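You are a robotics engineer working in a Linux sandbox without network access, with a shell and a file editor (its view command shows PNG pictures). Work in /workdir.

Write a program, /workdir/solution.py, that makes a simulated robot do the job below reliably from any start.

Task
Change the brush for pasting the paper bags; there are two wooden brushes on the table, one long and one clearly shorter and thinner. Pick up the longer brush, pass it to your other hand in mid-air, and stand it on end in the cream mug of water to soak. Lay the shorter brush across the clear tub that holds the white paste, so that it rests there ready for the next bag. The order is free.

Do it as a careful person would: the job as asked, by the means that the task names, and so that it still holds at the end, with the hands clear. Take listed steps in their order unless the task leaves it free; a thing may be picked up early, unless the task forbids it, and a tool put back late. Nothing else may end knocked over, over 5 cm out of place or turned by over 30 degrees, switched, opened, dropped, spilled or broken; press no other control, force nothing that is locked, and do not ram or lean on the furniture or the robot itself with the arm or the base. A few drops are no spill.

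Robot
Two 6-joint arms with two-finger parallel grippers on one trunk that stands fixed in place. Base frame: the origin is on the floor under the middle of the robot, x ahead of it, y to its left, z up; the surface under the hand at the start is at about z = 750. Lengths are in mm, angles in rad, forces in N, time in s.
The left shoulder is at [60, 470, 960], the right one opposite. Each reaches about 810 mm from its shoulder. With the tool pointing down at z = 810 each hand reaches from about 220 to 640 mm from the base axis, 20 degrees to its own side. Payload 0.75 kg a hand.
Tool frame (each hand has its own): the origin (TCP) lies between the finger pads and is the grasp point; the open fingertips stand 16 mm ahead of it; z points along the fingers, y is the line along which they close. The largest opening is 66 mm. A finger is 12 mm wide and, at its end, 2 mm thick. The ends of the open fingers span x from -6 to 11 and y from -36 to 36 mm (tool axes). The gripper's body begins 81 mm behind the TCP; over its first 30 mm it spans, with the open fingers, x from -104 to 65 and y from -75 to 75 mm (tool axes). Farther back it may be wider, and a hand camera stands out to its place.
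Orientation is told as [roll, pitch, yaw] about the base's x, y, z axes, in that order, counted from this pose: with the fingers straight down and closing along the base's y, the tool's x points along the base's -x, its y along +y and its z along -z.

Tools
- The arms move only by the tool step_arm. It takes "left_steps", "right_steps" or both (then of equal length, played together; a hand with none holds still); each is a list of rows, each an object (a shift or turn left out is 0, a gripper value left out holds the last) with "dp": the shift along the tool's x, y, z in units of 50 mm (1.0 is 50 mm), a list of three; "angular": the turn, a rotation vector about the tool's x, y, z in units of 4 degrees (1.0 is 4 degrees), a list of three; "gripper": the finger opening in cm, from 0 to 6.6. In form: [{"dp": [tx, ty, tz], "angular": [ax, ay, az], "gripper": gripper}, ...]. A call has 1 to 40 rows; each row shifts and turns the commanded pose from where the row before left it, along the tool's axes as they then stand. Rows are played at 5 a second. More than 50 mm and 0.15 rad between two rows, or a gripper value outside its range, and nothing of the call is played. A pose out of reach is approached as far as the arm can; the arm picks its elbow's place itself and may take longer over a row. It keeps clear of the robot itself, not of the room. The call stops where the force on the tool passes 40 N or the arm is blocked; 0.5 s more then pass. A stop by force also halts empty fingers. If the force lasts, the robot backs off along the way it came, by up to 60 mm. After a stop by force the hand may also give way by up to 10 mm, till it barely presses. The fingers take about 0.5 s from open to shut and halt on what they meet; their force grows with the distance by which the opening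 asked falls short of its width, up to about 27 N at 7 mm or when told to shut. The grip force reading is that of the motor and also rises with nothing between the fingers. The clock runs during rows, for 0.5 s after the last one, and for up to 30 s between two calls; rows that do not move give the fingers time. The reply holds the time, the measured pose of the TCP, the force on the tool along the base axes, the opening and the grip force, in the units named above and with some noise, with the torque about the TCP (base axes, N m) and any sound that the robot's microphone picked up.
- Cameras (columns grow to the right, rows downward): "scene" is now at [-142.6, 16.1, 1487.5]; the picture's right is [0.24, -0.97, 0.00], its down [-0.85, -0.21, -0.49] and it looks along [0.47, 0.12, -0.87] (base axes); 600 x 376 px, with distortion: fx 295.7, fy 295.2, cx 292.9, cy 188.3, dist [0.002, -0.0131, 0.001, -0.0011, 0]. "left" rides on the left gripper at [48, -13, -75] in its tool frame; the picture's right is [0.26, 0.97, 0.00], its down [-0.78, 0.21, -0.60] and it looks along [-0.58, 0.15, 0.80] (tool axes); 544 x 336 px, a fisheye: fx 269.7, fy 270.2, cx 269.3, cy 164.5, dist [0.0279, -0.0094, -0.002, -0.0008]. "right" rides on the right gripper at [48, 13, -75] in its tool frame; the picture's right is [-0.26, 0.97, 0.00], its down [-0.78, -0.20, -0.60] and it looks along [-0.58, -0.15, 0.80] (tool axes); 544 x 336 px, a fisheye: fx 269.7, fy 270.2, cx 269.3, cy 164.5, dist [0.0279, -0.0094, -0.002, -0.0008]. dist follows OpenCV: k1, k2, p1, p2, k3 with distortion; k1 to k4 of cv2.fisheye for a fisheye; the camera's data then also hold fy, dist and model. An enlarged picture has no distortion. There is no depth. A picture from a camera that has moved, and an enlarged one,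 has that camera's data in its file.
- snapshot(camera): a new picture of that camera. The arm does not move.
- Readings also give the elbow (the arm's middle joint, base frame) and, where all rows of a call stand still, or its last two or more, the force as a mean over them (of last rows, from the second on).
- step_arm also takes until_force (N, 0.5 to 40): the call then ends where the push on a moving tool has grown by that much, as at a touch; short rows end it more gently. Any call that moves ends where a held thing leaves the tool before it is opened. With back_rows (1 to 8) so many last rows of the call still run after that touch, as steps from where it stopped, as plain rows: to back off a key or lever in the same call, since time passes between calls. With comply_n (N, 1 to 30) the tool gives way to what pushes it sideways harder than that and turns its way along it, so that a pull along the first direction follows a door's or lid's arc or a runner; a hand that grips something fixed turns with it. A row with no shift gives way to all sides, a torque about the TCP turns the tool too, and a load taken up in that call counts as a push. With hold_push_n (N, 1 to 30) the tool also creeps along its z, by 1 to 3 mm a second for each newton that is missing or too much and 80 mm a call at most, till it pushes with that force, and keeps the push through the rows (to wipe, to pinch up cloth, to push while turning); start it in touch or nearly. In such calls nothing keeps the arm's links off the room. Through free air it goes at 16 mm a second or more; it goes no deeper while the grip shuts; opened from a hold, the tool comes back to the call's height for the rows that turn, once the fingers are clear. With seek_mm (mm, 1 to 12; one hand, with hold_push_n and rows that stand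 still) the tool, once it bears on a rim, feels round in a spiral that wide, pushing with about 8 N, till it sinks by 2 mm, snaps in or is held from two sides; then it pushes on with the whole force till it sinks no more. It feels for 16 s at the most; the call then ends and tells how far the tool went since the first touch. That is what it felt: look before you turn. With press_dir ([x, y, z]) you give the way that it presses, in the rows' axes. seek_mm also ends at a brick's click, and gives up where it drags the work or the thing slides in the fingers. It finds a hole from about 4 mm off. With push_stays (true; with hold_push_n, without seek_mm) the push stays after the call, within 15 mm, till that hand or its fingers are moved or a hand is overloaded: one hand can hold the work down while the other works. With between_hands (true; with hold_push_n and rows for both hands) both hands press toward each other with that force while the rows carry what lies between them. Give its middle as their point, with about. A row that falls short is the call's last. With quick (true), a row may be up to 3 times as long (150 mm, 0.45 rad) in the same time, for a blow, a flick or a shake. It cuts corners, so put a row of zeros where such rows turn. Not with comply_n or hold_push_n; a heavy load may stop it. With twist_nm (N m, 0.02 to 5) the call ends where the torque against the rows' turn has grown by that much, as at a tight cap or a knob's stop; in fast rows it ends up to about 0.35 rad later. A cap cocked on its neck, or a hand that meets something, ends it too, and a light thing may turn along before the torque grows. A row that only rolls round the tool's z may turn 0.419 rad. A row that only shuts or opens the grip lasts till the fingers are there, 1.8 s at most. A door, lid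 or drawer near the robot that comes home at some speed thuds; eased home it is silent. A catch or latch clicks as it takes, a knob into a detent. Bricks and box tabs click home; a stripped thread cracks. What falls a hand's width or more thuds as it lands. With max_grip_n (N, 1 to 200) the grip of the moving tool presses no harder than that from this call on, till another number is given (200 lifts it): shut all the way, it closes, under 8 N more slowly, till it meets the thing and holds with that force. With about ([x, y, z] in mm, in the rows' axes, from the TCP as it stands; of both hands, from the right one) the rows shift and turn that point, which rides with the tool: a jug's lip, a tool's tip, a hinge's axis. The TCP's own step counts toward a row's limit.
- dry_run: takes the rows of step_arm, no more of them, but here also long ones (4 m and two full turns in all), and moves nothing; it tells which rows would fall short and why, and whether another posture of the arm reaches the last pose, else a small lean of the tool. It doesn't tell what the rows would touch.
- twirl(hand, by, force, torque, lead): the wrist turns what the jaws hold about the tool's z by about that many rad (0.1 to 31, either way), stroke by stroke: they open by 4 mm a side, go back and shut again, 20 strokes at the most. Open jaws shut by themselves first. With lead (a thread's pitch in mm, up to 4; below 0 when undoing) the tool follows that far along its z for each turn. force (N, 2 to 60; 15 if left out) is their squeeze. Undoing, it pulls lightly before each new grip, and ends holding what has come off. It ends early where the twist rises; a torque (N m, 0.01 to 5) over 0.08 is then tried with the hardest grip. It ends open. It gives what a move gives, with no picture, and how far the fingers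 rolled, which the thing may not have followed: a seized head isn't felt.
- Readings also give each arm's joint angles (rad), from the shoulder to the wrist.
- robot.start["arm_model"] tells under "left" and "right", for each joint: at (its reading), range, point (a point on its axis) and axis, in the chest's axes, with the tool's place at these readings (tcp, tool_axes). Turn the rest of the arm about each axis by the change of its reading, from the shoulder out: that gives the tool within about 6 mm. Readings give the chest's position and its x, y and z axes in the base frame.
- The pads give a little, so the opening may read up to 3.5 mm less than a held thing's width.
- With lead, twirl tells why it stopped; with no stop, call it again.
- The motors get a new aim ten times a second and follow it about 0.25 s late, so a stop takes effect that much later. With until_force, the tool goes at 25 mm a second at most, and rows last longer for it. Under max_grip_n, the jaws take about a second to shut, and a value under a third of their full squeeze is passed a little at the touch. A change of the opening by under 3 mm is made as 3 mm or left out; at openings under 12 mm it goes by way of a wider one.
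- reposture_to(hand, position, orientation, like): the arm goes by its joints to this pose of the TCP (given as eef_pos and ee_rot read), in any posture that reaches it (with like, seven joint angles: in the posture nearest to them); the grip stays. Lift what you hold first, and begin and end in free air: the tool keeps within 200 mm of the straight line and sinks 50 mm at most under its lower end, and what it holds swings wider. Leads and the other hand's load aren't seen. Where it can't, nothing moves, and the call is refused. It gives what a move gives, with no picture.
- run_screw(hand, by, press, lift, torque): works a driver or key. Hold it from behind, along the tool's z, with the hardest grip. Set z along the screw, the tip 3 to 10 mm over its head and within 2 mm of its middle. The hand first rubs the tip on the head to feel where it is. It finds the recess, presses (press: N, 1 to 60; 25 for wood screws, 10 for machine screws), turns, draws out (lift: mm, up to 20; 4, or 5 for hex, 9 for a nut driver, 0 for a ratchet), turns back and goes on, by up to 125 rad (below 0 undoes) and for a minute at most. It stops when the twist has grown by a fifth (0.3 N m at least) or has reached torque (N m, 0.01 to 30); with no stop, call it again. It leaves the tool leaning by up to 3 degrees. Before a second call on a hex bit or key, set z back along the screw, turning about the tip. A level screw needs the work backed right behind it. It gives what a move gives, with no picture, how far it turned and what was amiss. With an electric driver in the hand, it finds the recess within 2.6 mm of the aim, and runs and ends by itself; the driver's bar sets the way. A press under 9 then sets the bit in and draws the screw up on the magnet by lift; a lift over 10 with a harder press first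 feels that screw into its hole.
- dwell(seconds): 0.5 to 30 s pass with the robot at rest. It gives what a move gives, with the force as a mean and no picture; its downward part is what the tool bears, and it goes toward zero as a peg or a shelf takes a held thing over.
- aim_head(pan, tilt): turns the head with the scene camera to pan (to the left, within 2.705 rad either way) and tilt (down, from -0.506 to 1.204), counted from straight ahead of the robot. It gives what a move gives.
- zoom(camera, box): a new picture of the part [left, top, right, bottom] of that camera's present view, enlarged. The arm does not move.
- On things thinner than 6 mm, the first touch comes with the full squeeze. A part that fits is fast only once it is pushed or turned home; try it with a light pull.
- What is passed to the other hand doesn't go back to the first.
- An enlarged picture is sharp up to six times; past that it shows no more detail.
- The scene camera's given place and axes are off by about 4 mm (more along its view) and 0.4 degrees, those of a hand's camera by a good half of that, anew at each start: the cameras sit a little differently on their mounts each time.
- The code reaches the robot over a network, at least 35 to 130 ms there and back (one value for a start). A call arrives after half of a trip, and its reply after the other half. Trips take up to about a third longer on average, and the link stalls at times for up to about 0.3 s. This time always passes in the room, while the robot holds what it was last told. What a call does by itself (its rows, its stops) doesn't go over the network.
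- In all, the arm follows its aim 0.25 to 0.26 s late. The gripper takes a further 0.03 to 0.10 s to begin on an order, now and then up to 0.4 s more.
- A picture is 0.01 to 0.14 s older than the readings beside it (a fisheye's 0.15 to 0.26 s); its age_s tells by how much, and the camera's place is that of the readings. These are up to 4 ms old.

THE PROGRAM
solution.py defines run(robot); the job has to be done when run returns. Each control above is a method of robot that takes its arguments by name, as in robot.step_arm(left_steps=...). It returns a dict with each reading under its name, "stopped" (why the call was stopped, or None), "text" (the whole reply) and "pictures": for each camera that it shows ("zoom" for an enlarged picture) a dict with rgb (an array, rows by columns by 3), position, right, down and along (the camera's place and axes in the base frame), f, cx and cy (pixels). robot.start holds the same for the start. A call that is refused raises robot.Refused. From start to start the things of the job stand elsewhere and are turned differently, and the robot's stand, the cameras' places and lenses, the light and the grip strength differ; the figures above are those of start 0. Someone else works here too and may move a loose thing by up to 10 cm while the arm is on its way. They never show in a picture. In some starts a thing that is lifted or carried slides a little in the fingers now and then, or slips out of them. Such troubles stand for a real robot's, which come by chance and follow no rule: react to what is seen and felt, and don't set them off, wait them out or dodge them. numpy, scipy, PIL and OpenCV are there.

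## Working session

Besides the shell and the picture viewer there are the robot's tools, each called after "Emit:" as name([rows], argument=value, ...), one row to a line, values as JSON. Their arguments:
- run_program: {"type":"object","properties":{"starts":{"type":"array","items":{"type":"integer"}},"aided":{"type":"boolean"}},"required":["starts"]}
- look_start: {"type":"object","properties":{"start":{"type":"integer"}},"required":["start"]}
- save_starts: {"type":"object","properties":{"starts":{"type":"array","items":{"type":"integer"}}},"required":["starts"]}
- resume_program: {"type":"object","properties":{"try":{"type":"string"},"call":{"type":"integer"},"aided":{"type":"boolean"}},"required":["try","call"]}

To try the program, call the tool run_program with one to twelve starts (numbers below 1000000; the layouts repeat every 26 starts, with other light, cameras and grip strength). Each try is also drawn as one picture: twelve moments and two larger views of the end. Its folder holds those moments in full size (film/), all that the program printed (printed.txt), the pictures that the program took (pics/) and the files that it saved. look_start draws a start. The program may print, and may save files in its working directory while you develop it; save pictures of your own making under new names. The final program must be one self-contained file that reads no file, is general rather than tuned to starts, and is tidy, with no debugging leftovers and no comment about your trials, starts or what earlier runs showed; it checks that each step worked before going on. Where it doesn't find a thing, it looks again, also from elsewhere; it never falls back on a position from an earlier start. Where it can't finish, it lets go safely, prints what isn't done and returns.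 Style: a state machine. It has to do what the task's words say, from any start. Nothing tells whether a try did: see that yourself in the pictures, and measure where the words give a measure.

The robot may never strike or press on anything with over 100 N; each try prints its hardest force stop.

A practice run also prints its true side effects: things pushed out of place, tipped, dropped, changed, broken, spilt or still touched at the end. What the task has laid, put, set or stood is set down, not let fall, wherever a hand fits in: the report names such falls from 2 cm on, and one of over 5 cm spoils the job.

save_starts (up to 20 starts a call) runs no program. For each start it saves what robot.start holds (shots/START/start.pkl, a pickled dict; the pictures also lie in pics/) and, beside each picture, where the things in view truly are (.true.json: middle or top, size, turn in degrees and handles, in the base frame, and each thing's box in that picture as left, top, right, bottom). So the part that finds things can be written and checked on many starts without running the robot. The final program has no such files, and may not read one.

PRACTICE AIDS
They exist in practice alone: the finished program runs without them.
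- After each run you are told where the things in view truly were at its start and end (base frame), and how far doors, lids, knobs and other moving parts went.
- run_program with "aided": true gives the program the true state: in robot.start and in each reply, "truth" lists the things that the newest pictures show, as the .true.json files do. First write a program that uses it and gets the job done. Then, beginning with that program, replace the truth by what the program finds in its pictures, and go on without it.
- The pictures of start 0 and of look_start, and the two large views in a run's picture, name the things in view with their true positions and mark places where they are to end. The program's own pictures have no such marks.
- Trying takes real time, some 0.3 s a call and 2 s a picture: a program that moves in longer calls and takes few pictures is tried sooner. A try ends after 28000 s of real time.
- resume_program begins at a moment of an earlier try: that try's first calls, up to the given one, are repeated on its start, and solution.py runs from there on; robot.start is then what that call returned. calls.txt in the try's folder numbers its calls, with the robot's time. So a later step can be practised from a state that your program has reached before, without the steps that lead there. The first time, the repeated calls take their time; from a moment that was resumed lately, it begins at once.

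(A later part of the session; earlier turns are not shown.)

```bash
cd /workdir && sed -n 78,175p src/e_job.py; cat src/c_plan.py
```

```text
            return FIXTURES + [lambda points: points[..., 2] - MUG_RIM]
        brushes = list(self.lying.items()) + [(LONG, self.standing)] * (self.standing is not None)
        return (FIXTURES + [mug_body(self.mug, self.handle_ways), tub_body(self.tub)]
                + [rod(kind, brush) for kind, brush in brushes if kind is not but])

    def pick_plans(self, kind, hands, best_at, sequel):
        """The best pick of a lying brush, and the plan that sequel(pick, obstacles) gives for it."""
        obstacles, tried = self.obstacles(but=kind), self.tried[self.pick_long if kind is LONG else self.pick_narrow]
        return min([best_pair(hand, pick_options(hand, kind, self.lying[kind], self.tub, obstacles, best_at, tried),
                              lambda pick: sequel(pick, obstacles)) for hand in hands], key=total_cost)

    def plan_long(self):
        """The pick of the long brush, and how it gets into the mug. Once passed, it stays with its taker."""
        def stand(pick, obstacles):
            return plan_stand(pick.hand, pick.grip, self.mug, obstacles)

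        def pass_and_stand(pick, obstacles):
            return plan_stand(OTHER[pick.hand], receiving_grip(pick.grip), self.mug, obstacles)

        plans = self.pick_plans(LONG, [self.taker], STANDING_GRIP + 25, stand) if self.taker else None
        if np.isfinite(total_cost(plans)):
            return plans
        on_table = along(self.lying[LONG], BUTT_GRIP)[2] < TABLE + 15  # only the fingertips get round it there
        return self.pick_plans(LONG, HANDS, LONG.balance if on_table else BUTT_GRIP, pass_and_stand)

    def plan_narrow(self):
        """The pick of the narrow brush, and how it gets on the tub."""
        def lay(pick, obstacles):
            return plan_lay(pick.hand, pick.pose, pick.grip, self.tub, obstacles, self.tried[self.lay_narrow])

        return self.pick_plans(NARROW, HANDS, NARROW.balance, lay)

    def room_for_narrow(self):
        """Balls that fill the way of the arms that are to move the narrow brush."""
        plans = self.plan_narrow() if NARROW in self.lying else None
        if not np.isfinite(total_cost(plans)):
            return np.array([[*place(self.tub) + 100 * Z, 100]])
        return np.concatenate([arm_balls(plan.hand, solve_joints(plan.hand, raised(plan.pose, height)),
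                                         tool_balls(WIDE_OPEN)) for plan in plans for height in (0, 90)])

    def hides_vessels(self, hand):
        targets = np.vstack([around(self.mug, MUG_RADIUS, (MUG_RIM,)), around(place(self.tub), 75, (TUB_RIM,))])
        return hidden_share(hand, self.rig.pose(hand), self.rig.tool(hand), targets) > 0.1

    def see_held(self, hand, views, slack):
        """The pose of the brush in a hand as pictures from the head show it, or None."""
        rig, (kind, grip) = self.rig, self.rig.held[hand]
        arm = arm_balls(hand, rig.joints(hand), tool_balls(rig.opening(hand)))
        brush = measure_brush(views, kind, rig.pose(hand) @ grip, held_at(grip), np.array([25, slack, slack]),
                              slack * DEG, arm)
        dbg_true(kind, brush)  #DBG
        return brush

    def held_ends(self, hand):
        kind, grip = self.rig.held[hand]
        return brush_ends(kind, self.rig.pose(hand) @ grip)

    # ------------------------------------------------------------ shared moves

    def travel(self, hand, goal):
        rig, other = self.rig, OTHER[hand]
        obstacles = self.obstacles() + [heap(arm_balls(other, rig.joints(other), rig.tool(other)))]
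        route = plan_route(hand, rig.pose(hand), goal, rig.tool(hand), obstacles)
        if route is None:
            raise Trouble(f"the {hand} arm finds no free way")
        rig.follow(hand, route, 28.0 if hand in rig.held else 38.0)

    def park(self, hand):
        if gap(self.rig.pose(hand), PARK[hand]) > 60:
            self.travel(hand, PARK[hand])

    def withdraw(self):
        if self.way_out:
            (hand, pose), self.way_out = self.way_out, None
            self.rig.move(hand, pose, 12.0)

    def line_up(self, hand, kind, pose, grip):
        """Steer the open fingers round a brush by the hand's own camera.

        Returns the pose of the brush as that camera saw it, and whether the fingers are ready to shut on it.
        """
        rig, s, brush, first = self.rig, held_at(grip), pose @ grip, pose
        on_table = along(brush, s)[2] < TABLE + 15
        play = 16 if on_table else np.clip(FINGERTIP - along(grip, s)[2] - 8, 4, 10)  # the table sets the depth
        for standoff, tolerance in ((HOVER, (15, 8, 15)), (NEAR, (10, 4, 10)), (0, (14, 7, play))):
            for _ in range(3 if standoff else 2):
                if standoff == 0 and on_table:
                    rig.open(hand, NARROW_OPENING)
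                    rig.touch_down(hand, pose)
                else:
                    rig.settle(hand, backed_off(pose, standoff), min(tolerance) * 0.7)
                self.way_out = hand, backed_off(pose, HOVER + 15)
                brush = measure_brush([self.eyes.from_hand(hand)], kind, brush, s, 15.0, 6 * DEG)
                if brush is None:
                    raise Trouble(f"the {hand} hand's camera does not find the {kind.name}")
                seen = inverse(pose) @ brush
                offset = along(seen, s) - along(grip, s)
                if standoff < HOVER and abs(offset[0]) < 20:

# ---------------------------------------------------------------- planning
# A grip is the pose of a brush in the tool frame.

PICK_OPENING, NARROW_OPENING = 38.0, 26.0
NEAR, HOVER, LOOK_HEIGHT = 28.0, 65.0, 95.0
BUTT_GRIP, STANDING_GRIP, GRIP_SPACING = 45.0, 115.0, 70.0
LEAN = 24 * DEG


@dataclass
class Plan:
    hand: str
    pose: np.ndarray
    grip: np.ndarray
    cost: float


def make_grip(s, side, slant, depth):
    """The brush crosses the fingers at s, depth ahead of the TCP, its bristles towards side * x."""
    direction = scaled(side * np.cos(slant), X) + scaled(np.sin(slant), Z)
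    return frame(scaled(depth, Z) - scaled(s, direction), direction, Z)


def grip_of(pose, brush):
    grip = inverse(pose) @ brush
    return frame(place(grip), axis_of(grip), Z)


def centred(grip):
    """The grip once the closing fingers have brought the brush into their middle."""
    return frame(place(grip) * [1, 0, 1], axis_of(grip) * [1, 0, 1], Z)


def held_at(grip):
    """How far from its butt the fingers hold a brush."""
    return -grip[..., 0, 3] / grip[..., 0, 0]


def backed_off(poses, distance=HOVER):
    return poses @ shift(-distance * Z)


def raised(poses, height):
    return shift(height * Z) @ poses


def cheapest(hand, poses, grips, costs):
    best = np.argmin(costs)
    return Plan(hand, poses[best], np.broadcast_to(grips, poses.shape)[best], costs[best])


def repetition(poses, tried):
    """A cost for being like poses that have been tried already."""
    scale = np.array([0.5, 0.5, 0.5, 40])
    return sum(4 * np.exp(-np.sum(((poses - pose) / scale) ** 2, axis=(-2, -1))) for pose in tried)


def pick_options(hand, kind, brush, tub, obstacles, best_at, tried):
    """Poses, grips and costs for taking a lying brush, best at best_at from its butt."""
    s, side, slant, roll = combinations(np.arange(25, kind.wood - 5, 10.0), (-1, 1),
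                                        np.arange(-30, 31, 15) * DEG, np.arange(-68, 69, 4) * DEG)
    points = along(brush, s)
    on_table = points[:, 2] < TABLE + 15
    room = points[:, 2] - ground(tub, points) - 6 * ~on_table
    grips = make_grip(s, side, slant, np.clip(FINGERTIP - room, -5, FINGERTIP - 5))
    poses = frame(place(brush), axis_of(brush)) @ turn(X, roll) @ inverse(grips)
    costs = ((roll / np.where(on_table, 13 * DEG, 30 * DEG)) ** 2 + (slant / (20 * DEG)) ** 2
             + np.sqrt(1 + ((s - best_at) / 15) ** 2) + 0.7 * (side > 0))
    costs += 10 * np.clip(1 - beyond_rim(tub, points) / 25, 0, 1) ** 2  # the paste would stick to the fingers
    costs += (fingers_cost(hand, poses, NARROW_OPENING, obstacles)
              + sum(fingers_cost(hand, backed_off(poses, standoff), PICK_OPENING, obstacles) / 2
                    for standoff in (NEAR, HOVER)))
    return poses, grips, costs + repetition(poses, tried)


def fingers_cost(hand, poses, opening, obstacles):
    """The awkwardness of poses in which the open fingertips may touch the table."""
    obstacles = [obstacle for obstacle in obstacles if obstacle is not table_top]
    return awkwardness(hand, poses, tool_balls(opening), obstacles + [lambda p: table_top(p) + 12], 12.0)


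def receiving_grip(grip):
    """The taker's grip on the long brush: beside the giver's, and well above the mug."""
    s = held_at(grip)
    s = s + GRIP_SPACING if s < 0.45 * LONG.wood else min(s - GRIP_SPACING, STANDING_GRIP)
    return make_grip(s, -1, 0.0, -7.0)


def plan_meeting(giver, grip, joints, spot, obstacles, tried):
    """Where the giver offers the long brush, near spot, and where the other hand takes it."""
    taker, taken = OTHER[giver], receiving_grip(grip)
    x, y, z, yaw, roll = combinations(np.arange(320, 521, 40), np.arange(-160, 161, 40), (TABLE + 180, TABLE + 215),
                                      np.r_[-45:46:15, 135:226:15] * DEG, np.arange(45, 86, 20) * DEG)
    direction = heading(yaw)
    brush = frame(np.stack([x, y, z], -1) - held_at(taken) * direction, direction)
    inward = np.sign(direction[:, 0]) * (-1 if giver == "left" else 1)
    offer = brush @ turn(X, inward * roll) @ inverse(grip)
    take = brush @ turn(X, inward * (roll - 135 * DEG)) @ inverse(taken)
    tool = tool_balls(WIDE_OPEN)
    costs = crowding(brush_balls(LONG, brush), obstacles, 50.0) + repetition(offer, tried)
    for hand, poses in ((giver, offer), (taker, take)):
        costs += awkwardness(hand, poses, tool, obstacles, 35.0) + strain(solve_joints(hand, backed_off(poses, 90)))
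    costs += (dot(*[along(brush, LONG.balance)[:, :2] - spot[:2]] * 2) / 150 ** 2 + (z - TABLE) / 100
              + np.linalg.norm(solve_joints(giver, offer) - joints, axis=-1) / 2)
    return cheapest(giver, offer, grip, costs), cheapest(taker, take, taken, costs)


def in_mug(mug, towards, lean):
    """The long brush with its bristles on the mug's floor, leaning evenly across the middle."""
    direction = -np.sin(lean) * towards - np.cos(lean) * Z
    tip = mug + (MUG_RIM - MUG_FLOOR) * (-Z - np.tan(lean) / 2 * towards)
    return frame(tip - LONG.length * direction, direction, towards)


def over_mug(brush, mug, height):
    """The brush moved so that its bristles are this high over the middle of the mug."""
    return shift(mug + height * Z - along(brush, LONG.length)) @ brush


def hidden_share(hand, poses, tool, targets):
    """The share of the targets that an arm hides from the head."""
    balls = arm_balls(hand, solve_joints(hand, poses), tool)
    offsets = targets - NECK - NECK_TO_EYE * X
    return screened(balls, NECK + NECK_TO_EYE * X, unit(offsets), np.linalg.norm(offsets, axis=-1), 15).mean(-1)


def plan_stand(hand, grip, mug, obstacles, tried=(), joints=None, keep_free=None):
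    """The pose that leans the long brush in the mug, out of the way of the balls keep_free."""
    towards, roll = combinations(np.arange(0, 360, 15) * DEG, np.arange(0, 360, 10) * DEG)
    brush = in_mug(mug, heading(towards), LEAN)
    hovering = over_mug(brush, mug, 50)
    poses, above = [b @ turn(X, roll) @ inverse(grip) for b in (brush, hovering)]
    tool = tool_balls(WIDE_OPEN)
    costs = (awkwardness(hand, poses, tool, obstacles, 30.0) + awkwardness(hand, above, tool, obstacles)
             + awkwardness(hand, backed_off(poses, 80), tool, obstacles, 30.0) / 2)
    free = np.isfinite(costs)
    targets = np.concatenate([carry(hovering[free], scaled(np.linspace(170, LONG.length, 6), X)),
                              np.broadcast_to(mug, (free.sum(), 2, 3))], axis=1)
    costs[free] += 10 * hidden_share(hand, above[free], tool, targets)
    costs += 150 * np.clip(dot(axis_of(brush), unit(mug - NECK)) - 0.75, 0, None) ** 2
    costs += 6 * np.clip(axis_of(poses, 2)[:, 2], 0, None) ** 2 + repetition(poses, tried)
    if joints is not None:
        costs += np.linalg.norm(solve_joints(hand, above) - joints, axis=-1) / 2
    if keep_free is not None:
        resting = brush_balls(LONG, in_mug(mug, heading(towards), RESTING_LEAN))
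        costs += 10 * np.clip(1 - clearances(resting, [heap(keep_free)])[:, 0] / 110, 0, None) ** 2
    return cheapest(hand, poses, grip, costs)


def plan_lay(hand, picked, grip, tub, obstacles, tried):
    """The pose that holds the narrow brush level across the tub, with the side up that it had when picked."""
    picked_roll = -np.arcsin((picked @ grip)[2, 1])
    yaw, flip, roll, aside, slide = combinations(np.arange(-30, 31, 10) * DEG, (-90 * DEG, 90 * DEG),
                                                 np.arange(-45, 46, 7.5) * DEG, (-20.0, 0.0, 20.0), (0.0, 10.0))
    direction = axis_of(tub @ turn(Z, yaw + flip))
    middle = along(tub, aside) + NARROW.radius(NARROW.balance) * Z
    brush = frame(middle - scaled(NARROW.balance + slide, direction), direction)
    poses = brush @ turn(X, roll) @ inverse(grip)
    tool = tool_balls(NARROW_OPENING)
    costs = (awkwardness(hand, poses, tool, obstacles) + awkwardness(hand, raised(poses, LOOK_HEIGHT), tool, obstacles)
             + 2 * hidden_share(hand, poses, tool, carry(brush, scaled(np.linspace(0, NARROW.wood, 8), X)))
             + (yaw / (30 * DEG)) ** 2 + (aside / 25) ** 2 + (slide / 15) ** 2 + repetition(poses, tried)
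             + (roll / (30 * DEG)) ** 2 + ((roll - picked_roll) / (22 * DEG)) ** 4)
    return cheapest(hand, poses, grip, costs)


def best_pair(hand, options, sequel):
    """The pick that goes best with what follows it, and that sequel; each way round is weighed."""
    poses, grips, costs = options
    picks = [cheapest(hand, poses, grips, np.where(grips[:, 0, 0] * side > 0, costs, np.inf)) for side in (-1, 1)]
    return min([(pick, sequel(pick)) for pick in picks if np.isfinite(pick.cost)], key=total_cost, default=None)


def total_cost(plans):
    return np.inf if plans is None else sum(plan.cost for plan in plans)


def plan_look(hand, spot, obstacles):
    """A pose from which the hand's camera sees the table round a spot, between the open fingers."""
    yaw, roll, pitch = combinations(np.arange(-180, 180, 15) * DEG, np.arange(-20, 21, 10) * DEG,
                                    np.arange(-30, 11, 10) * DEG)
    rotation = turn(Z, yaw) @ pose_of(TOOL_DOWN, np.zeros(3)) @ turn(X, roll) @ turn(Y, -pitch)
    poses = shift(spot) @ rotation @ shift([70, 0, -200])
    sight = unit(carry(poses, HAND_CAMERA[None])[:, 0] - spot)
    costs = (awkwardness(hand, poses, tool_balls(WIDE_OPEN), obstacles, 40.0) + 3 * np.cos(yaw) ** 2
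             + dot(*[sight - unit(Z + 0.15 * X)] * 2) / 0.2 ** 2)
    return cheapest(hand, poses, np.eye(4), costs)


def plan_put_down(hand, kind, grip, spot, obstacles):
    """A pose that lays a held brush on a free part of the table near a spot."""
    x, y, yaw, roll = combinations(*[np.arange(-160, 161, 40)] * 2, np.arange(0, 360, 15) * DEG,
                                   np.arange(-20, 21, 20) * DEG)
    middle = np.stack([spot[0] + x, spot[1] + y, np.full(x.shape, TABLE + 14)], axis=-1)
    brush = frame(middle - kind.length / 2 * heading(yaw), heading(yaw))
    poses = brush @ turn(X, roll) @ inverse(grip)
    costs = (fingers_cost(hand, poses, NARROW_OPENING, obstacles) + crowding(brush_balls(kind, brush), obstacles)
             + strain(solve_joints(hand, raised(poses, HOVER))) + np.hypot(x, y) / 100 + np.abs(roll))
    return cheapest(hand, poses, grip, costs)


def plan_route(hand, start, goal, tool, obstacles):
    """Poses on a free way from start to goal, or None. Joints move evenly between waypoints."""
    first, last = solve_joints(hand, start), solve_joints(hand, goal)
    ends = clearances(arm_balls(hand, np.array([first, last]), tool), obstacles)
    needed = np.minimum(ends.min(0) - 2, 25)
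    lifts = [[solve_joints(hand, raised(pose, height)) for height in (0, 50, 110)] for pose in (start, goal)]
    detours = [[a, b] for a in lifts[0] for b in lifts[1]]
    random = np.random.default_rng(0)
    spread = np.array([0.4, 0.4, 0.4, 0.6, 0.4, 0.8])
    for _ in range(150):
        via = np.clip((first + last) / 2 + spread * random.normal(size=6), JOINT_LOW, JOINT_HIGH)
        detours.append([lifts[0][random.integers(3)], via, lifts[1][random.integers(3)]])
    best, best_cost = None, np.inf
    for detour in detours:
        waypoints = np.array([first] + detour + [last])
        steps = np.linalg.norm(np.diff(waypoints, axis=0) * [2, 2, 1.5, 0.7, 1, 0.7], axis=1)
        if steps.sum() >= best_cost:
            continue
        marks = np.r_[0, np.cumsum(steps)]
        samples = np.linspace(0, marks[-1], int(marks[-1] / 0.04) + 2)
        joints = np.stack([np.interp(samples, marks, q) for q in waypoints.T], axis=-1)
        if np.any(joints < np.minimum(JOINT_LOW, first) - 1e-6) or np.any(joints > np.maximum(JOINT_HIGH, first) + 1e-6):
            continue
        room = clearances(arm_balls(hand, joints, tool), obstacles).min(0)
        cost = steps.sum() + np.sum(np.clip(np.minimum(ends.min(0), 50) - room, 0, None)) / 25
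        if np.all(room >= needed) and cost < best_cost:
            best, best_cost = joints, cost
    return None if best is None else links(hand, best)[2]
```

```bash
cd /workdir && cat src/d_rig.py src/b_view.py; sed -n 150,260p runs/027_start102/dbg.txt
```

```text
# ---------------------------------------------------------------- motion

TOUCH = 9.5  # N, more than the joints' friction shows on the way down


class Rig:
    """Moves the arms. The joints are soft, so every move starts from the measured pose."""

    def __init__(self, robot):
        self.robot, self.reading = robot, robot.start
        self.held = {}  # by hand: the kind of brush and the grip on it

    def pose(self, hand):
        rotation = Rotation.from_euler("xyz", self.reading[hand + "_ee_rot"]).as_matrix()
        return pose_of(rotation @ TOOL_DOWN, self.reading[hand + "_eef_pos"])

    def joints(self, hand):
        return solve_joints(hand, self.pose(hand))

    def opening(self, hand):
        return self.reading[hand + "_width"]

    def grips_something(self, hand):
        return 0.8 < self.opening(hand) < 15.0

    def tool(self, hand):
        """Balls that fill the gripper and what it holds."""
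        balls = tool_balls(self.opening(hand))
        return np.concatenate([balls, brush_balls(*self.held[hand])]) if hand in self.held else balls

    def play(self, hand, rows, may_touch=False):
        try:
            self.reading = self.robot.step_arm(**{hand + "_steps": rows})
        except self.robot.Refused as refusal:
            raise Trouble(f"a move of the {hand} arm was refused: {refusal}") from None
        dbg_move(self, hand, rows)  #DBG
        for holder in list(self.held):
            if not self.grips_something(holder):
                raise Trouble(f"the {self.held.pop(holder)[0].name} slipped out of the {holder} hand")
        if self.reading["stopped"] and not may_touch:
            raise Trouble(f"the {hand} arm stopped: {self.reading['stopped']}")

    def open(self, hand, *openings):
        """Bring the fingers to these openings in turn. A call can end early, so the last one is checked."""
        for steps in (openings, openings[-1:], openings[-1:]):
            self.play(hand, [{"gripper": opening / 10} for opening in steps] + [{}])
            if abs(self.opening(hand) - openings[-1]) < 5:
                return
        raise Trouble(f"the {hand} hand does not open")

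    def grasp(self, hand, kind, brush):
        grip = centred(inverse(self.pose(hand)) @ brush)
        self.play(hand, [{"gripper": 0}, {}])
        if not self.grips_something(hand):
            raise Trouble(f"the {hand} hand missed the {kind.name}")
        self.held[hand] = kind, grip

    def release(self, hand, opening):
        """Open the fingers step by step."""
        del self.held[hand]
        self.open(hand, 16, *np.arange(16, opening, 8), opening, opening)

    def follow(self, hand, poses, pace, may_touch=False):
        """Go through the poses, gently at both ends, by at most pace mm a row."""
        sizes = [max(gap(a, b), 280 * np.linalg.norm(twist(a, b))) for a, b in zip(poses, poses[1:])]
        marks = np.r_[0, np.cumsum(sizes)]
        count = int(marks[-1] / pace) + 3
        if count > 39 and len(poses) > 2:
            self.follow(hand, poses[:len(poses) // 2 + 1], pace)
            return self.follow(hand, poses[len(poses) // 2:], pace)
        count = min(count, 39)
        speeds = np.minimum(np.minimum(np.arange(count), np.arange(count)[::-1]) + 1, 3)
        indices = np.interp(np.r_[0, np.cumsum(speeds)] / speeds.sum() * marks[-1], marks, np.arange(len(poses)))
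        stops = [between(poses[i], poses[i + 1], np.array([index - i]))[0]
                 for index, i in zip(indices, np.minimum(indices.astype(int), len(poses) - 2))]
        self.play(hand, [{"dp": list(place(inverse(a) @ b) / 50), "angular": list(twist(a, b) / (4 * DEG))}
                         for a, b in zip(stops, stops[1:])] + [{}], may_touch)
        if gap(self.pose(hand), poses[-1]) > 45:
            raise Trouble(f"the {hand} arm did not get where it was sent")

    def move(self, hand, goal, pace, may_touch=False):
        self.follow(hand, [self.pose(hand), goal], pace, may_touch)

    def touch_down(self, hand, goal):
        """Move down to a pose on the table, and on until the fingertips bear on it."""
        if gap(self.pose(hand), goal) < 15:
            self.move(hand, backed_off(goal, NEAR), 10.0)
        self.move(hand, raised(goal, -3), 10.0, may_touch=True)
        for _ in range(4):
            if self.reading[hand + "_ft_force"][2] > TOUCH or self.reading["stopped"]:
                return
            self.move(hand, raised(self.pose(hand), -3), 10.0, may_touch=True)

    def settle(self, hand, goal, tolerance=3.0, tries=4):
        """Move, and correct the pose until it is read within the tolerance."""
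        for _ in range(tries):
            pose = self.pose(hand)
            if gap(pose, goal) < tolerance and np.linalg.norm(twist(pose, goal)) < 0.6 * DEG * tolerance:
                return
            self.move(hand, goal, 15.0)


# ---------------------------------------------------------------- pictures

def tints(rgb):
    """How red and how yellow colours are, whatever their brightness."""
    logs = np.log(rgb + 6.0)
    return logs[..., 0] - logs[..., 1], logs[..., 1] - logs[..., 2]


def colour_cast(rgb):
    """The factors by which a camera tints white and grey things."""
    red, yellow = tints(rgb)
    neutral = (np.abs(red) < 0.2) & (np.abs(yellow) < 0.2) & (rgb[..., 1] > 90) & (rgb.max(-1) < 245)
    if neutral.mean() < 0.02:
        return np.ones(3)
    return np.exp([np.median(red[neutral]), 0, -np.median(yellow[neutral])])


def developed(rgb, cast):
    """A picture without its colour cast, and with the colour restored that bright places lose."""
    plain = (rgb + 25 * (rgb / 255) ** 6) / cast
    red, green, blue = np.moveaxis(plain, -1, 0)
    plain[..., 0] = np.where(rgb[..., 0] > 248, np.maximum(red, green * (green / (blue + 1)) ** 0.6), red)
    return cv2.GaussianBlur(plain.astype(np.float32), (0, 0), 0.6)


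def within(value, low, high, soft):
    return np.clip(np.minimum(value - low, high - value) / soft + 0.5, 0, 1)


def looks_like(rgb, hues, strengths):
    red, yellow = tints(rgb)
    return (within(np.arctan2(yellow, red) / DEG, *hues, 6) * within(np.hypot(red, yellow), *strengths, 0.04)
            * within(rgb[..., 0], 35, np.inf, 15))


def wooden(rgb):
    return looks_like(rgb, (47, 69), (0.25, 0.56))


def creamy(rgb):
    return looks_like(rgb, (44, 95), (0.08, 0.30))


class View:
    """A picture with the camera that took it."""

    def __init__(self, picture, cast):
        self.rgb = developed(picture["rgb"], cast)
        self.eye = np.asarray(picture["position"], float)
        self.axes = np.array([picture["right"], picture["down"], picture["along"]], float)
        self.focal = np.array([picture["f"], picture.get("fy", picture["f"])])
        self.centre = np.array([picture["cx"], picture["cy"]])
        self.fisheye = picture["dist"] if picture.get("model") == "fisheye" else None

    def pixels(self, points):
        local = (points - self.eye) @ self.axes.T
        off_axis, depth = np.linalg.norm(local[..., :2], axis=-1) + 1e-9, local[..., 2]
        if self.fisheye is None:
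            scale = 1 / np.maximum(depth, 1e-3)
        else:
            angle = np.minimum(np.arctan2(off_axis, depth), 1.4)
            scale = angle * np.polyval([*self.fisheye[::-1], 1], angle ** 2) / off_axis
        return scaled(scale, local[..., :2]) * self.focal + self.centre

    def colours(self, points):
        """What the picture shows at these points; black where they are outside it."""
        pixels = self.pixels(points).astype(np.float32).reshape(-1, points.shape[-2], 2)
        parts = [cv2.remap(self.rgb, pixels[i:i + 30000], None, cv2.INTER_LINEAR)
                 for i in range(0, len(pixels), 30000)]
        return np.concatenate(parts).reshape(points.shape)

    def at_height(self, rays, z):
        return self.eye + scaled((z - self.eye[2]) / rays[..., 2], rays)

    def align(self, seen, known):
        """Correct the camera's axes so that what it shows at one point is seen at the other."""
        self.axes = carry(swivel(seen - self.eye, known - self.eye), self.axes)


def stitched(pictures):
    """One picture from enlarged parts of the same view."""
    focal = max(part["f"] for part in pictures)
    corners = np.array([(np.array([(0, 0), part["rgb"].shape[1::-1]]) - [part["cx"], part["cy"]]) * focal / part["f"]
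                        for part in pictures])
    centre = -corners.min((0, 1))
    width, height = (corners.max((0, 1)) + centre).astype(int)
    rgb = np.zeros((height, width, 3), np.uint8)
    for part, (origin, _) in zip(pictures, corners + centre):
        scale = focal / part["f"]
        cv2.warpAffine(np.ascontiguousarray(part["rgb"]), np.array([[scale, 0, origin[0]], [0, scale, origin[1]]]),
                       (width, height), rgb, cv2.INTER_LINEAR, cv2.BORDER_TRANSPARENT)
    return dict(pictures[0], rgb=rgb, f=focal, cx=centre[0], cy=centre[1])


def level_grid(middle, reach, step):
    """Points round middle at its height, with x along the first index and y along the second."""
    offsets = [np.arange(-half, half + step / 2, step) for half in np.broadcast_to(reach, 2)]
    return middle + np.stack(np.meshgrid(*offsets, [0.0], indexing="ij"), axis=-1)[:, :, 0]
      t144 l n6 p[501.9 -59.8 783. ] q[ -52   60   55   12   26 -108] F[-18  23   5] w38.3 g0.1 
    pic#28 left
    measure n23 whole[0 1] misfit 7.1 bias 0.18 d [-3.5 -0.2 -5. ] a [ 0.2 -3.8]
  standoff 28.0 error [ 0.8  0.7 -7.2] moved [-7.3 -4.8  3.2]
      t146 l n2 p[502.6 -59.9 783.2] q[ -52   60   54   12   27 -108] F[-9 12  5] w26.3 g0.1 
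      t147 l n6 p[511.5 -70.9 774.2] q[ -52   64   47   12   28 -108] F[-20  28  14] w26.5 g0.5 
    pic#29 left
    measure n23 whole[0 1] misfit 6.0 bias 0.03 d [-1.  -0.1 -1.7] a [ 0.9 -1.5]
  standoff 0 error [-0.7  6.3  2.8] moved [-8.3 -4.1  4.5]
      t149 l n2 p[511.6 -71.4 771.9] q[ -52   65   47   12   28 -107] F[-14  19   9] w0.0 g15.1 
  TROUBLE the left hand missed the narrow brush
STATE recover t149 cpu27
      t151 l n2 p[513.2 -72.  773.9] q[ -52   65   47   12   28 -108] F[ 11 -13  -1] w25.2 g0.2 
      t154 l n10 p[470.5 -26.5 793.4] q[ -52   50   71   16   23 -111] F[ 16 -20  -9] w26.0 g0.2 
STATE survey t154 cpu27
      t159 l n21 p[ 340.2  472.  1082.7] q[  2 -15 102  -2  93   2] F[15 -1  6] w26.0 g0.0 
    pic#30 zoom
    pic#31 zoom
    pic#32 zoom
    pic#33 zoom
    mug share 0.95 ring 0.92
    tub score 0.80 paste 0.84 31001
    standing score 1.00 towards 285 veer 0 lean 34
    handle 0 narrow brush n59 whole[1 1] tufts[1.  0.1] misfit 33.8 bias -0.18 mid[ 454.6 -147.4  755. ] yaw-137.7 el0.0
    handle 0 narrow brush n59 whole[1 1] tufts[0.1 1. ] misfit 2.5 bias -0.24 mid[ 501.2 -105.   755. ] yaw42.3 el0.0
  mug [660.3 -77.3 845. ] 12 TRUE [639.0, -74.0, 797.0] yaw169.0 foot750.0
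  tub [630.4 164.6 806. ] 99 TRUE [629.0, 164.0, 778.0] yaw-81.0 foot750.0
  long mid[ 676.8 -139.1  898.4] yaw105.0 el-56.0 TRUE [671.0, -141.0, 903.0] yaw105.0 el57 foot755.0
  narrow mid[ 501.2 -105.   755. ] yaw42.3 el0.0 TRUE [500.0, -102.0, 755.0] yaw43.0 el2 foot745.0
STATE pick_narrow t159 cpu31
  plan left cost 24.9+4.9 s 155 z [ 0.5 -0.5 -0.7]
      t167 l n2 p[ 338.6  472.5 1081.9] q[  2 -15 102  -2  93   2] F[3 0 3] w38.0 g0.1 
      t172 l n22 p[477.1 -27.4 825.7] q[-51  46  76  12  16  77] F[-12  16   5] w38.0 g0.0 
      t173 l n5 p[487.5 -47.9 809.6] q[-51  51  68   7  16  81] F[-16  19   5] w38.0 g0.0 
    pic#34 left
    measure n59 whole[1 1] misfit 5.0 bias -0.34 d [-12.9   1.8   6.5] a [-0.7 -0.3]
  standoff 65.0 error [-10.2   0.9   5.6] moved [ -5.7 -13.   -3.4]
  TROUBLE replan mid[ 495.8 -118.3  751.7] yaw43.0 el-0.3
      t175 l n5 p[480.1 -36.1 795.5] q[-51  51  72   9  16  79] F[ 15 -18  -9] w38.0 g0.0 
STATE pick_narrow t175 cpu32
  TROUBLE no hand can take the narrow brush as it lies
STATE recover t175 cpu33
STATE survey t175 cpu33
      t181 l n22 p[ 341.2  475.7 1080.4] q[  3 -15 102  -2  92   3] F[14  0  5] w38.0 g0.1 
    pic#35 zoom
    pic#36 zoom
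    pic#37 zoom
    pic#38 zoom
    mug share 0.94 ring 0.93
    tub score 0.79 paste 0.84 32214
    standing score 1.00 towards 285 veer 0 lean 34
    handle 0 narrow brush n59 whole[1 1] tufts[1.  0.1] misfit 33.5 bias -0.17 mid[ 454.6 -147.4  755. ] yaw-137.7 el0.0
    handle 0 narrow brush n59 whole[1 1] tufts[0.1 1. ] misfit 2.5 bias -0.23 mid[ 501.2 -105.   755. ] yaw42.3 el0.0
  mug [660.3 -77.3 845. ] 12 TRUE [639.0, -74.0, 797.0] yaw169.0 foot750.0
  tub [630.4 164.6 806. ] 96 TRUE [629.0, 164.0, 778.0] yaw-81.0 foot750.0
  long mid[ 676.9 -139.1  898.4] yaw105.0 el-56.0 TRUE [671.0, -141.0, 903.0] yaw105.0 el57 foot755.0
  narrow mid[ 501.2 -105.   755. ] yaw42.3 el0.0 TRUE [500.0, -102.0, 755.0] yaw43.0 el2 foot745.0
STATE pick_narrow t181 cpu37
  plan left cost 27.4+4.8 s 155 z [ 0.5 -0.5 -0.7]
      t189 l n2 p[ 339.7  475.9 1079.8] q[  3 -15 103  -2  92   3] F[10  0  3] w38.0 g0.1 
      t194 l n21 p[482.9 -28.5 826.2] q[ -51   46   74   11   16 -102] F[-12  16   5] w38.0 g0.1 
      t195 l n5 p[489.2 -46.5 810.3] q[ -51   51   68    8   16 -100] F[-14  19   5] w38.0 g0.0 
    pic#39 left
    measure n23 whole[0 1] misfit 6.0 bias -0.04 d [-5.3  0.3  8. ] a [-0.4 -2.5]
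  standoff 65.0 error [4.8 1.1 7.5] moved [-0.  -7.9 -5.5]
  TROUBLE replan mid[ 502.  -113.7  748.7] yaw44.3 el1.5
      t197 l n5 p[479.  -34.2 794.6] q[ -51   50   72    9   15 -100] F[ 16 -20  -8] w38.0 g0.0 
STATE pick_narrow t197 cpu38
  plan left cost 35.4+7.2 s 155 z [ 0.4 -0.8 -0.5]
      t199 l n2 p[478.7 -34.2 795. ] q[ -51   50   72    9   15 -101] F[ 15 -17  -8] w38.0 g0.1 
      t201 l n8 p[490.6 -26.4 835.4] q[ -44   46   83 -112   18   24] F[-3  2  6] w38.0 g0.0 
      t203 l n6 p[494.8 -31.3 792.1] q[ -44   53   78 -108   18   20] F[-10  12  10] w38.0 g0.0 
    pic#40 left
    measure n24 whole[0 1] misfit 3.4 bias -0.19 d [-3.6 -4.7  6.7] a [0.9 1.1]
  standoff 65.0 error [ 3.4 -0.4  8.2] moved [-0.5 -4.6 -7.6]
  TROUBLE replan mid[ 500.9 -117.8  747.3] yaw42.9 el0.1
      t205 l n5 p[487.2 -22.9 779.8] q[ -44   52   80 -111   18   23] F[ 13 -14 -14] w38.0 g0.1 
STATE pick_narrow t205 cpu40
  TROUBLE no hand can take the narrow brush as it lies
STATE recover t205 cpu40
STATE survey t205 cpu40
      t210 l n21 p[ 338.3  474.9 1084.9] q[  3 -16 102  -2  93   3] F[14  0  6] w38.0 g0.1 
    pic#41 zoom
    pic#42 zoom
    pic#43 zoom
    pic#44 zoom
    mug share 0.94 ring 0.93
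    tub score 0.79 paste 0.85 31168
    standing score 1.00 towards 285 veer 0 lean 34
    handle 0 narrow brush n59 whole[1 1] tufts[1.  0.1] misfit 33.8 bias -0.16 mid[ 454.7 -147.8  755. ] yaw-137.0 el0.0
    handle 0 narrow brush n59 whole[1 1] tufts[0.1 1. ] misfit 2.5 bias -0.23 mid[ 500.8 -104.8  755. ] yaw43.0 el0.0
  mug [660.3 -77.3 845. ] 12 TRUE [639.0, -74.0, 797.0] yaw169.0 foot750.0
  tub [630.4 164.6 806. ] 99 TRUE [629.0, 164.0, 778.0] yaw-81.0 foot750.0
  long mid[ 676.9 -139.1  898.4] yaw105.0 el-56.0 TRUE [671.0, -141.0, 903.0] yaw105.0 el57 foot755.0
  narrow mid[ 500.8 -104.8  755. ] yaw43.0 el0.0 TRUE [500.0, -102.0, 755.0] yaw43.0 el2 foot745.0
STATE pick_narrow t210 cpu47
  plan left cost 27.8+6.8 s 135 z [ 0.3 -0.7 -0.6]
      t221 l n2 p[ 336.5  475.5 1084.4] q[  3 -16 102  -2  93   3] F[8 0 3] w38.0 g0.0 
      t226 l n23 p[482.  -24.6 814.2] q[-45  48  78 -65  18 156] F[-9 10  8] w38.0 g0.0 
      t228 l n5 p[486.6 -43.2 804.6] q[-46  52  72 -61  18 150] F[-14  13   7] w38.0 g0.0 
    pic#45 left
    measure n59 whole[1 0] misfit 3.5 bias -0.46 d [-7.  -0.1  5.8] a [-0.3  1.6]
  standoff 65.0 error [-6.2 -0.3  8. ] moved [-2.2 -7.9 -3.9]
  TROUBLE replan mid[ 498.4 -112.6  751.3] yaw42.1 el-1.3
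      t229 l n5 p[477.2 -34.2 789.3] q[-45  52  75 -65  19 156] F[ 14 -14 -13] w38.0 g0.0 
```

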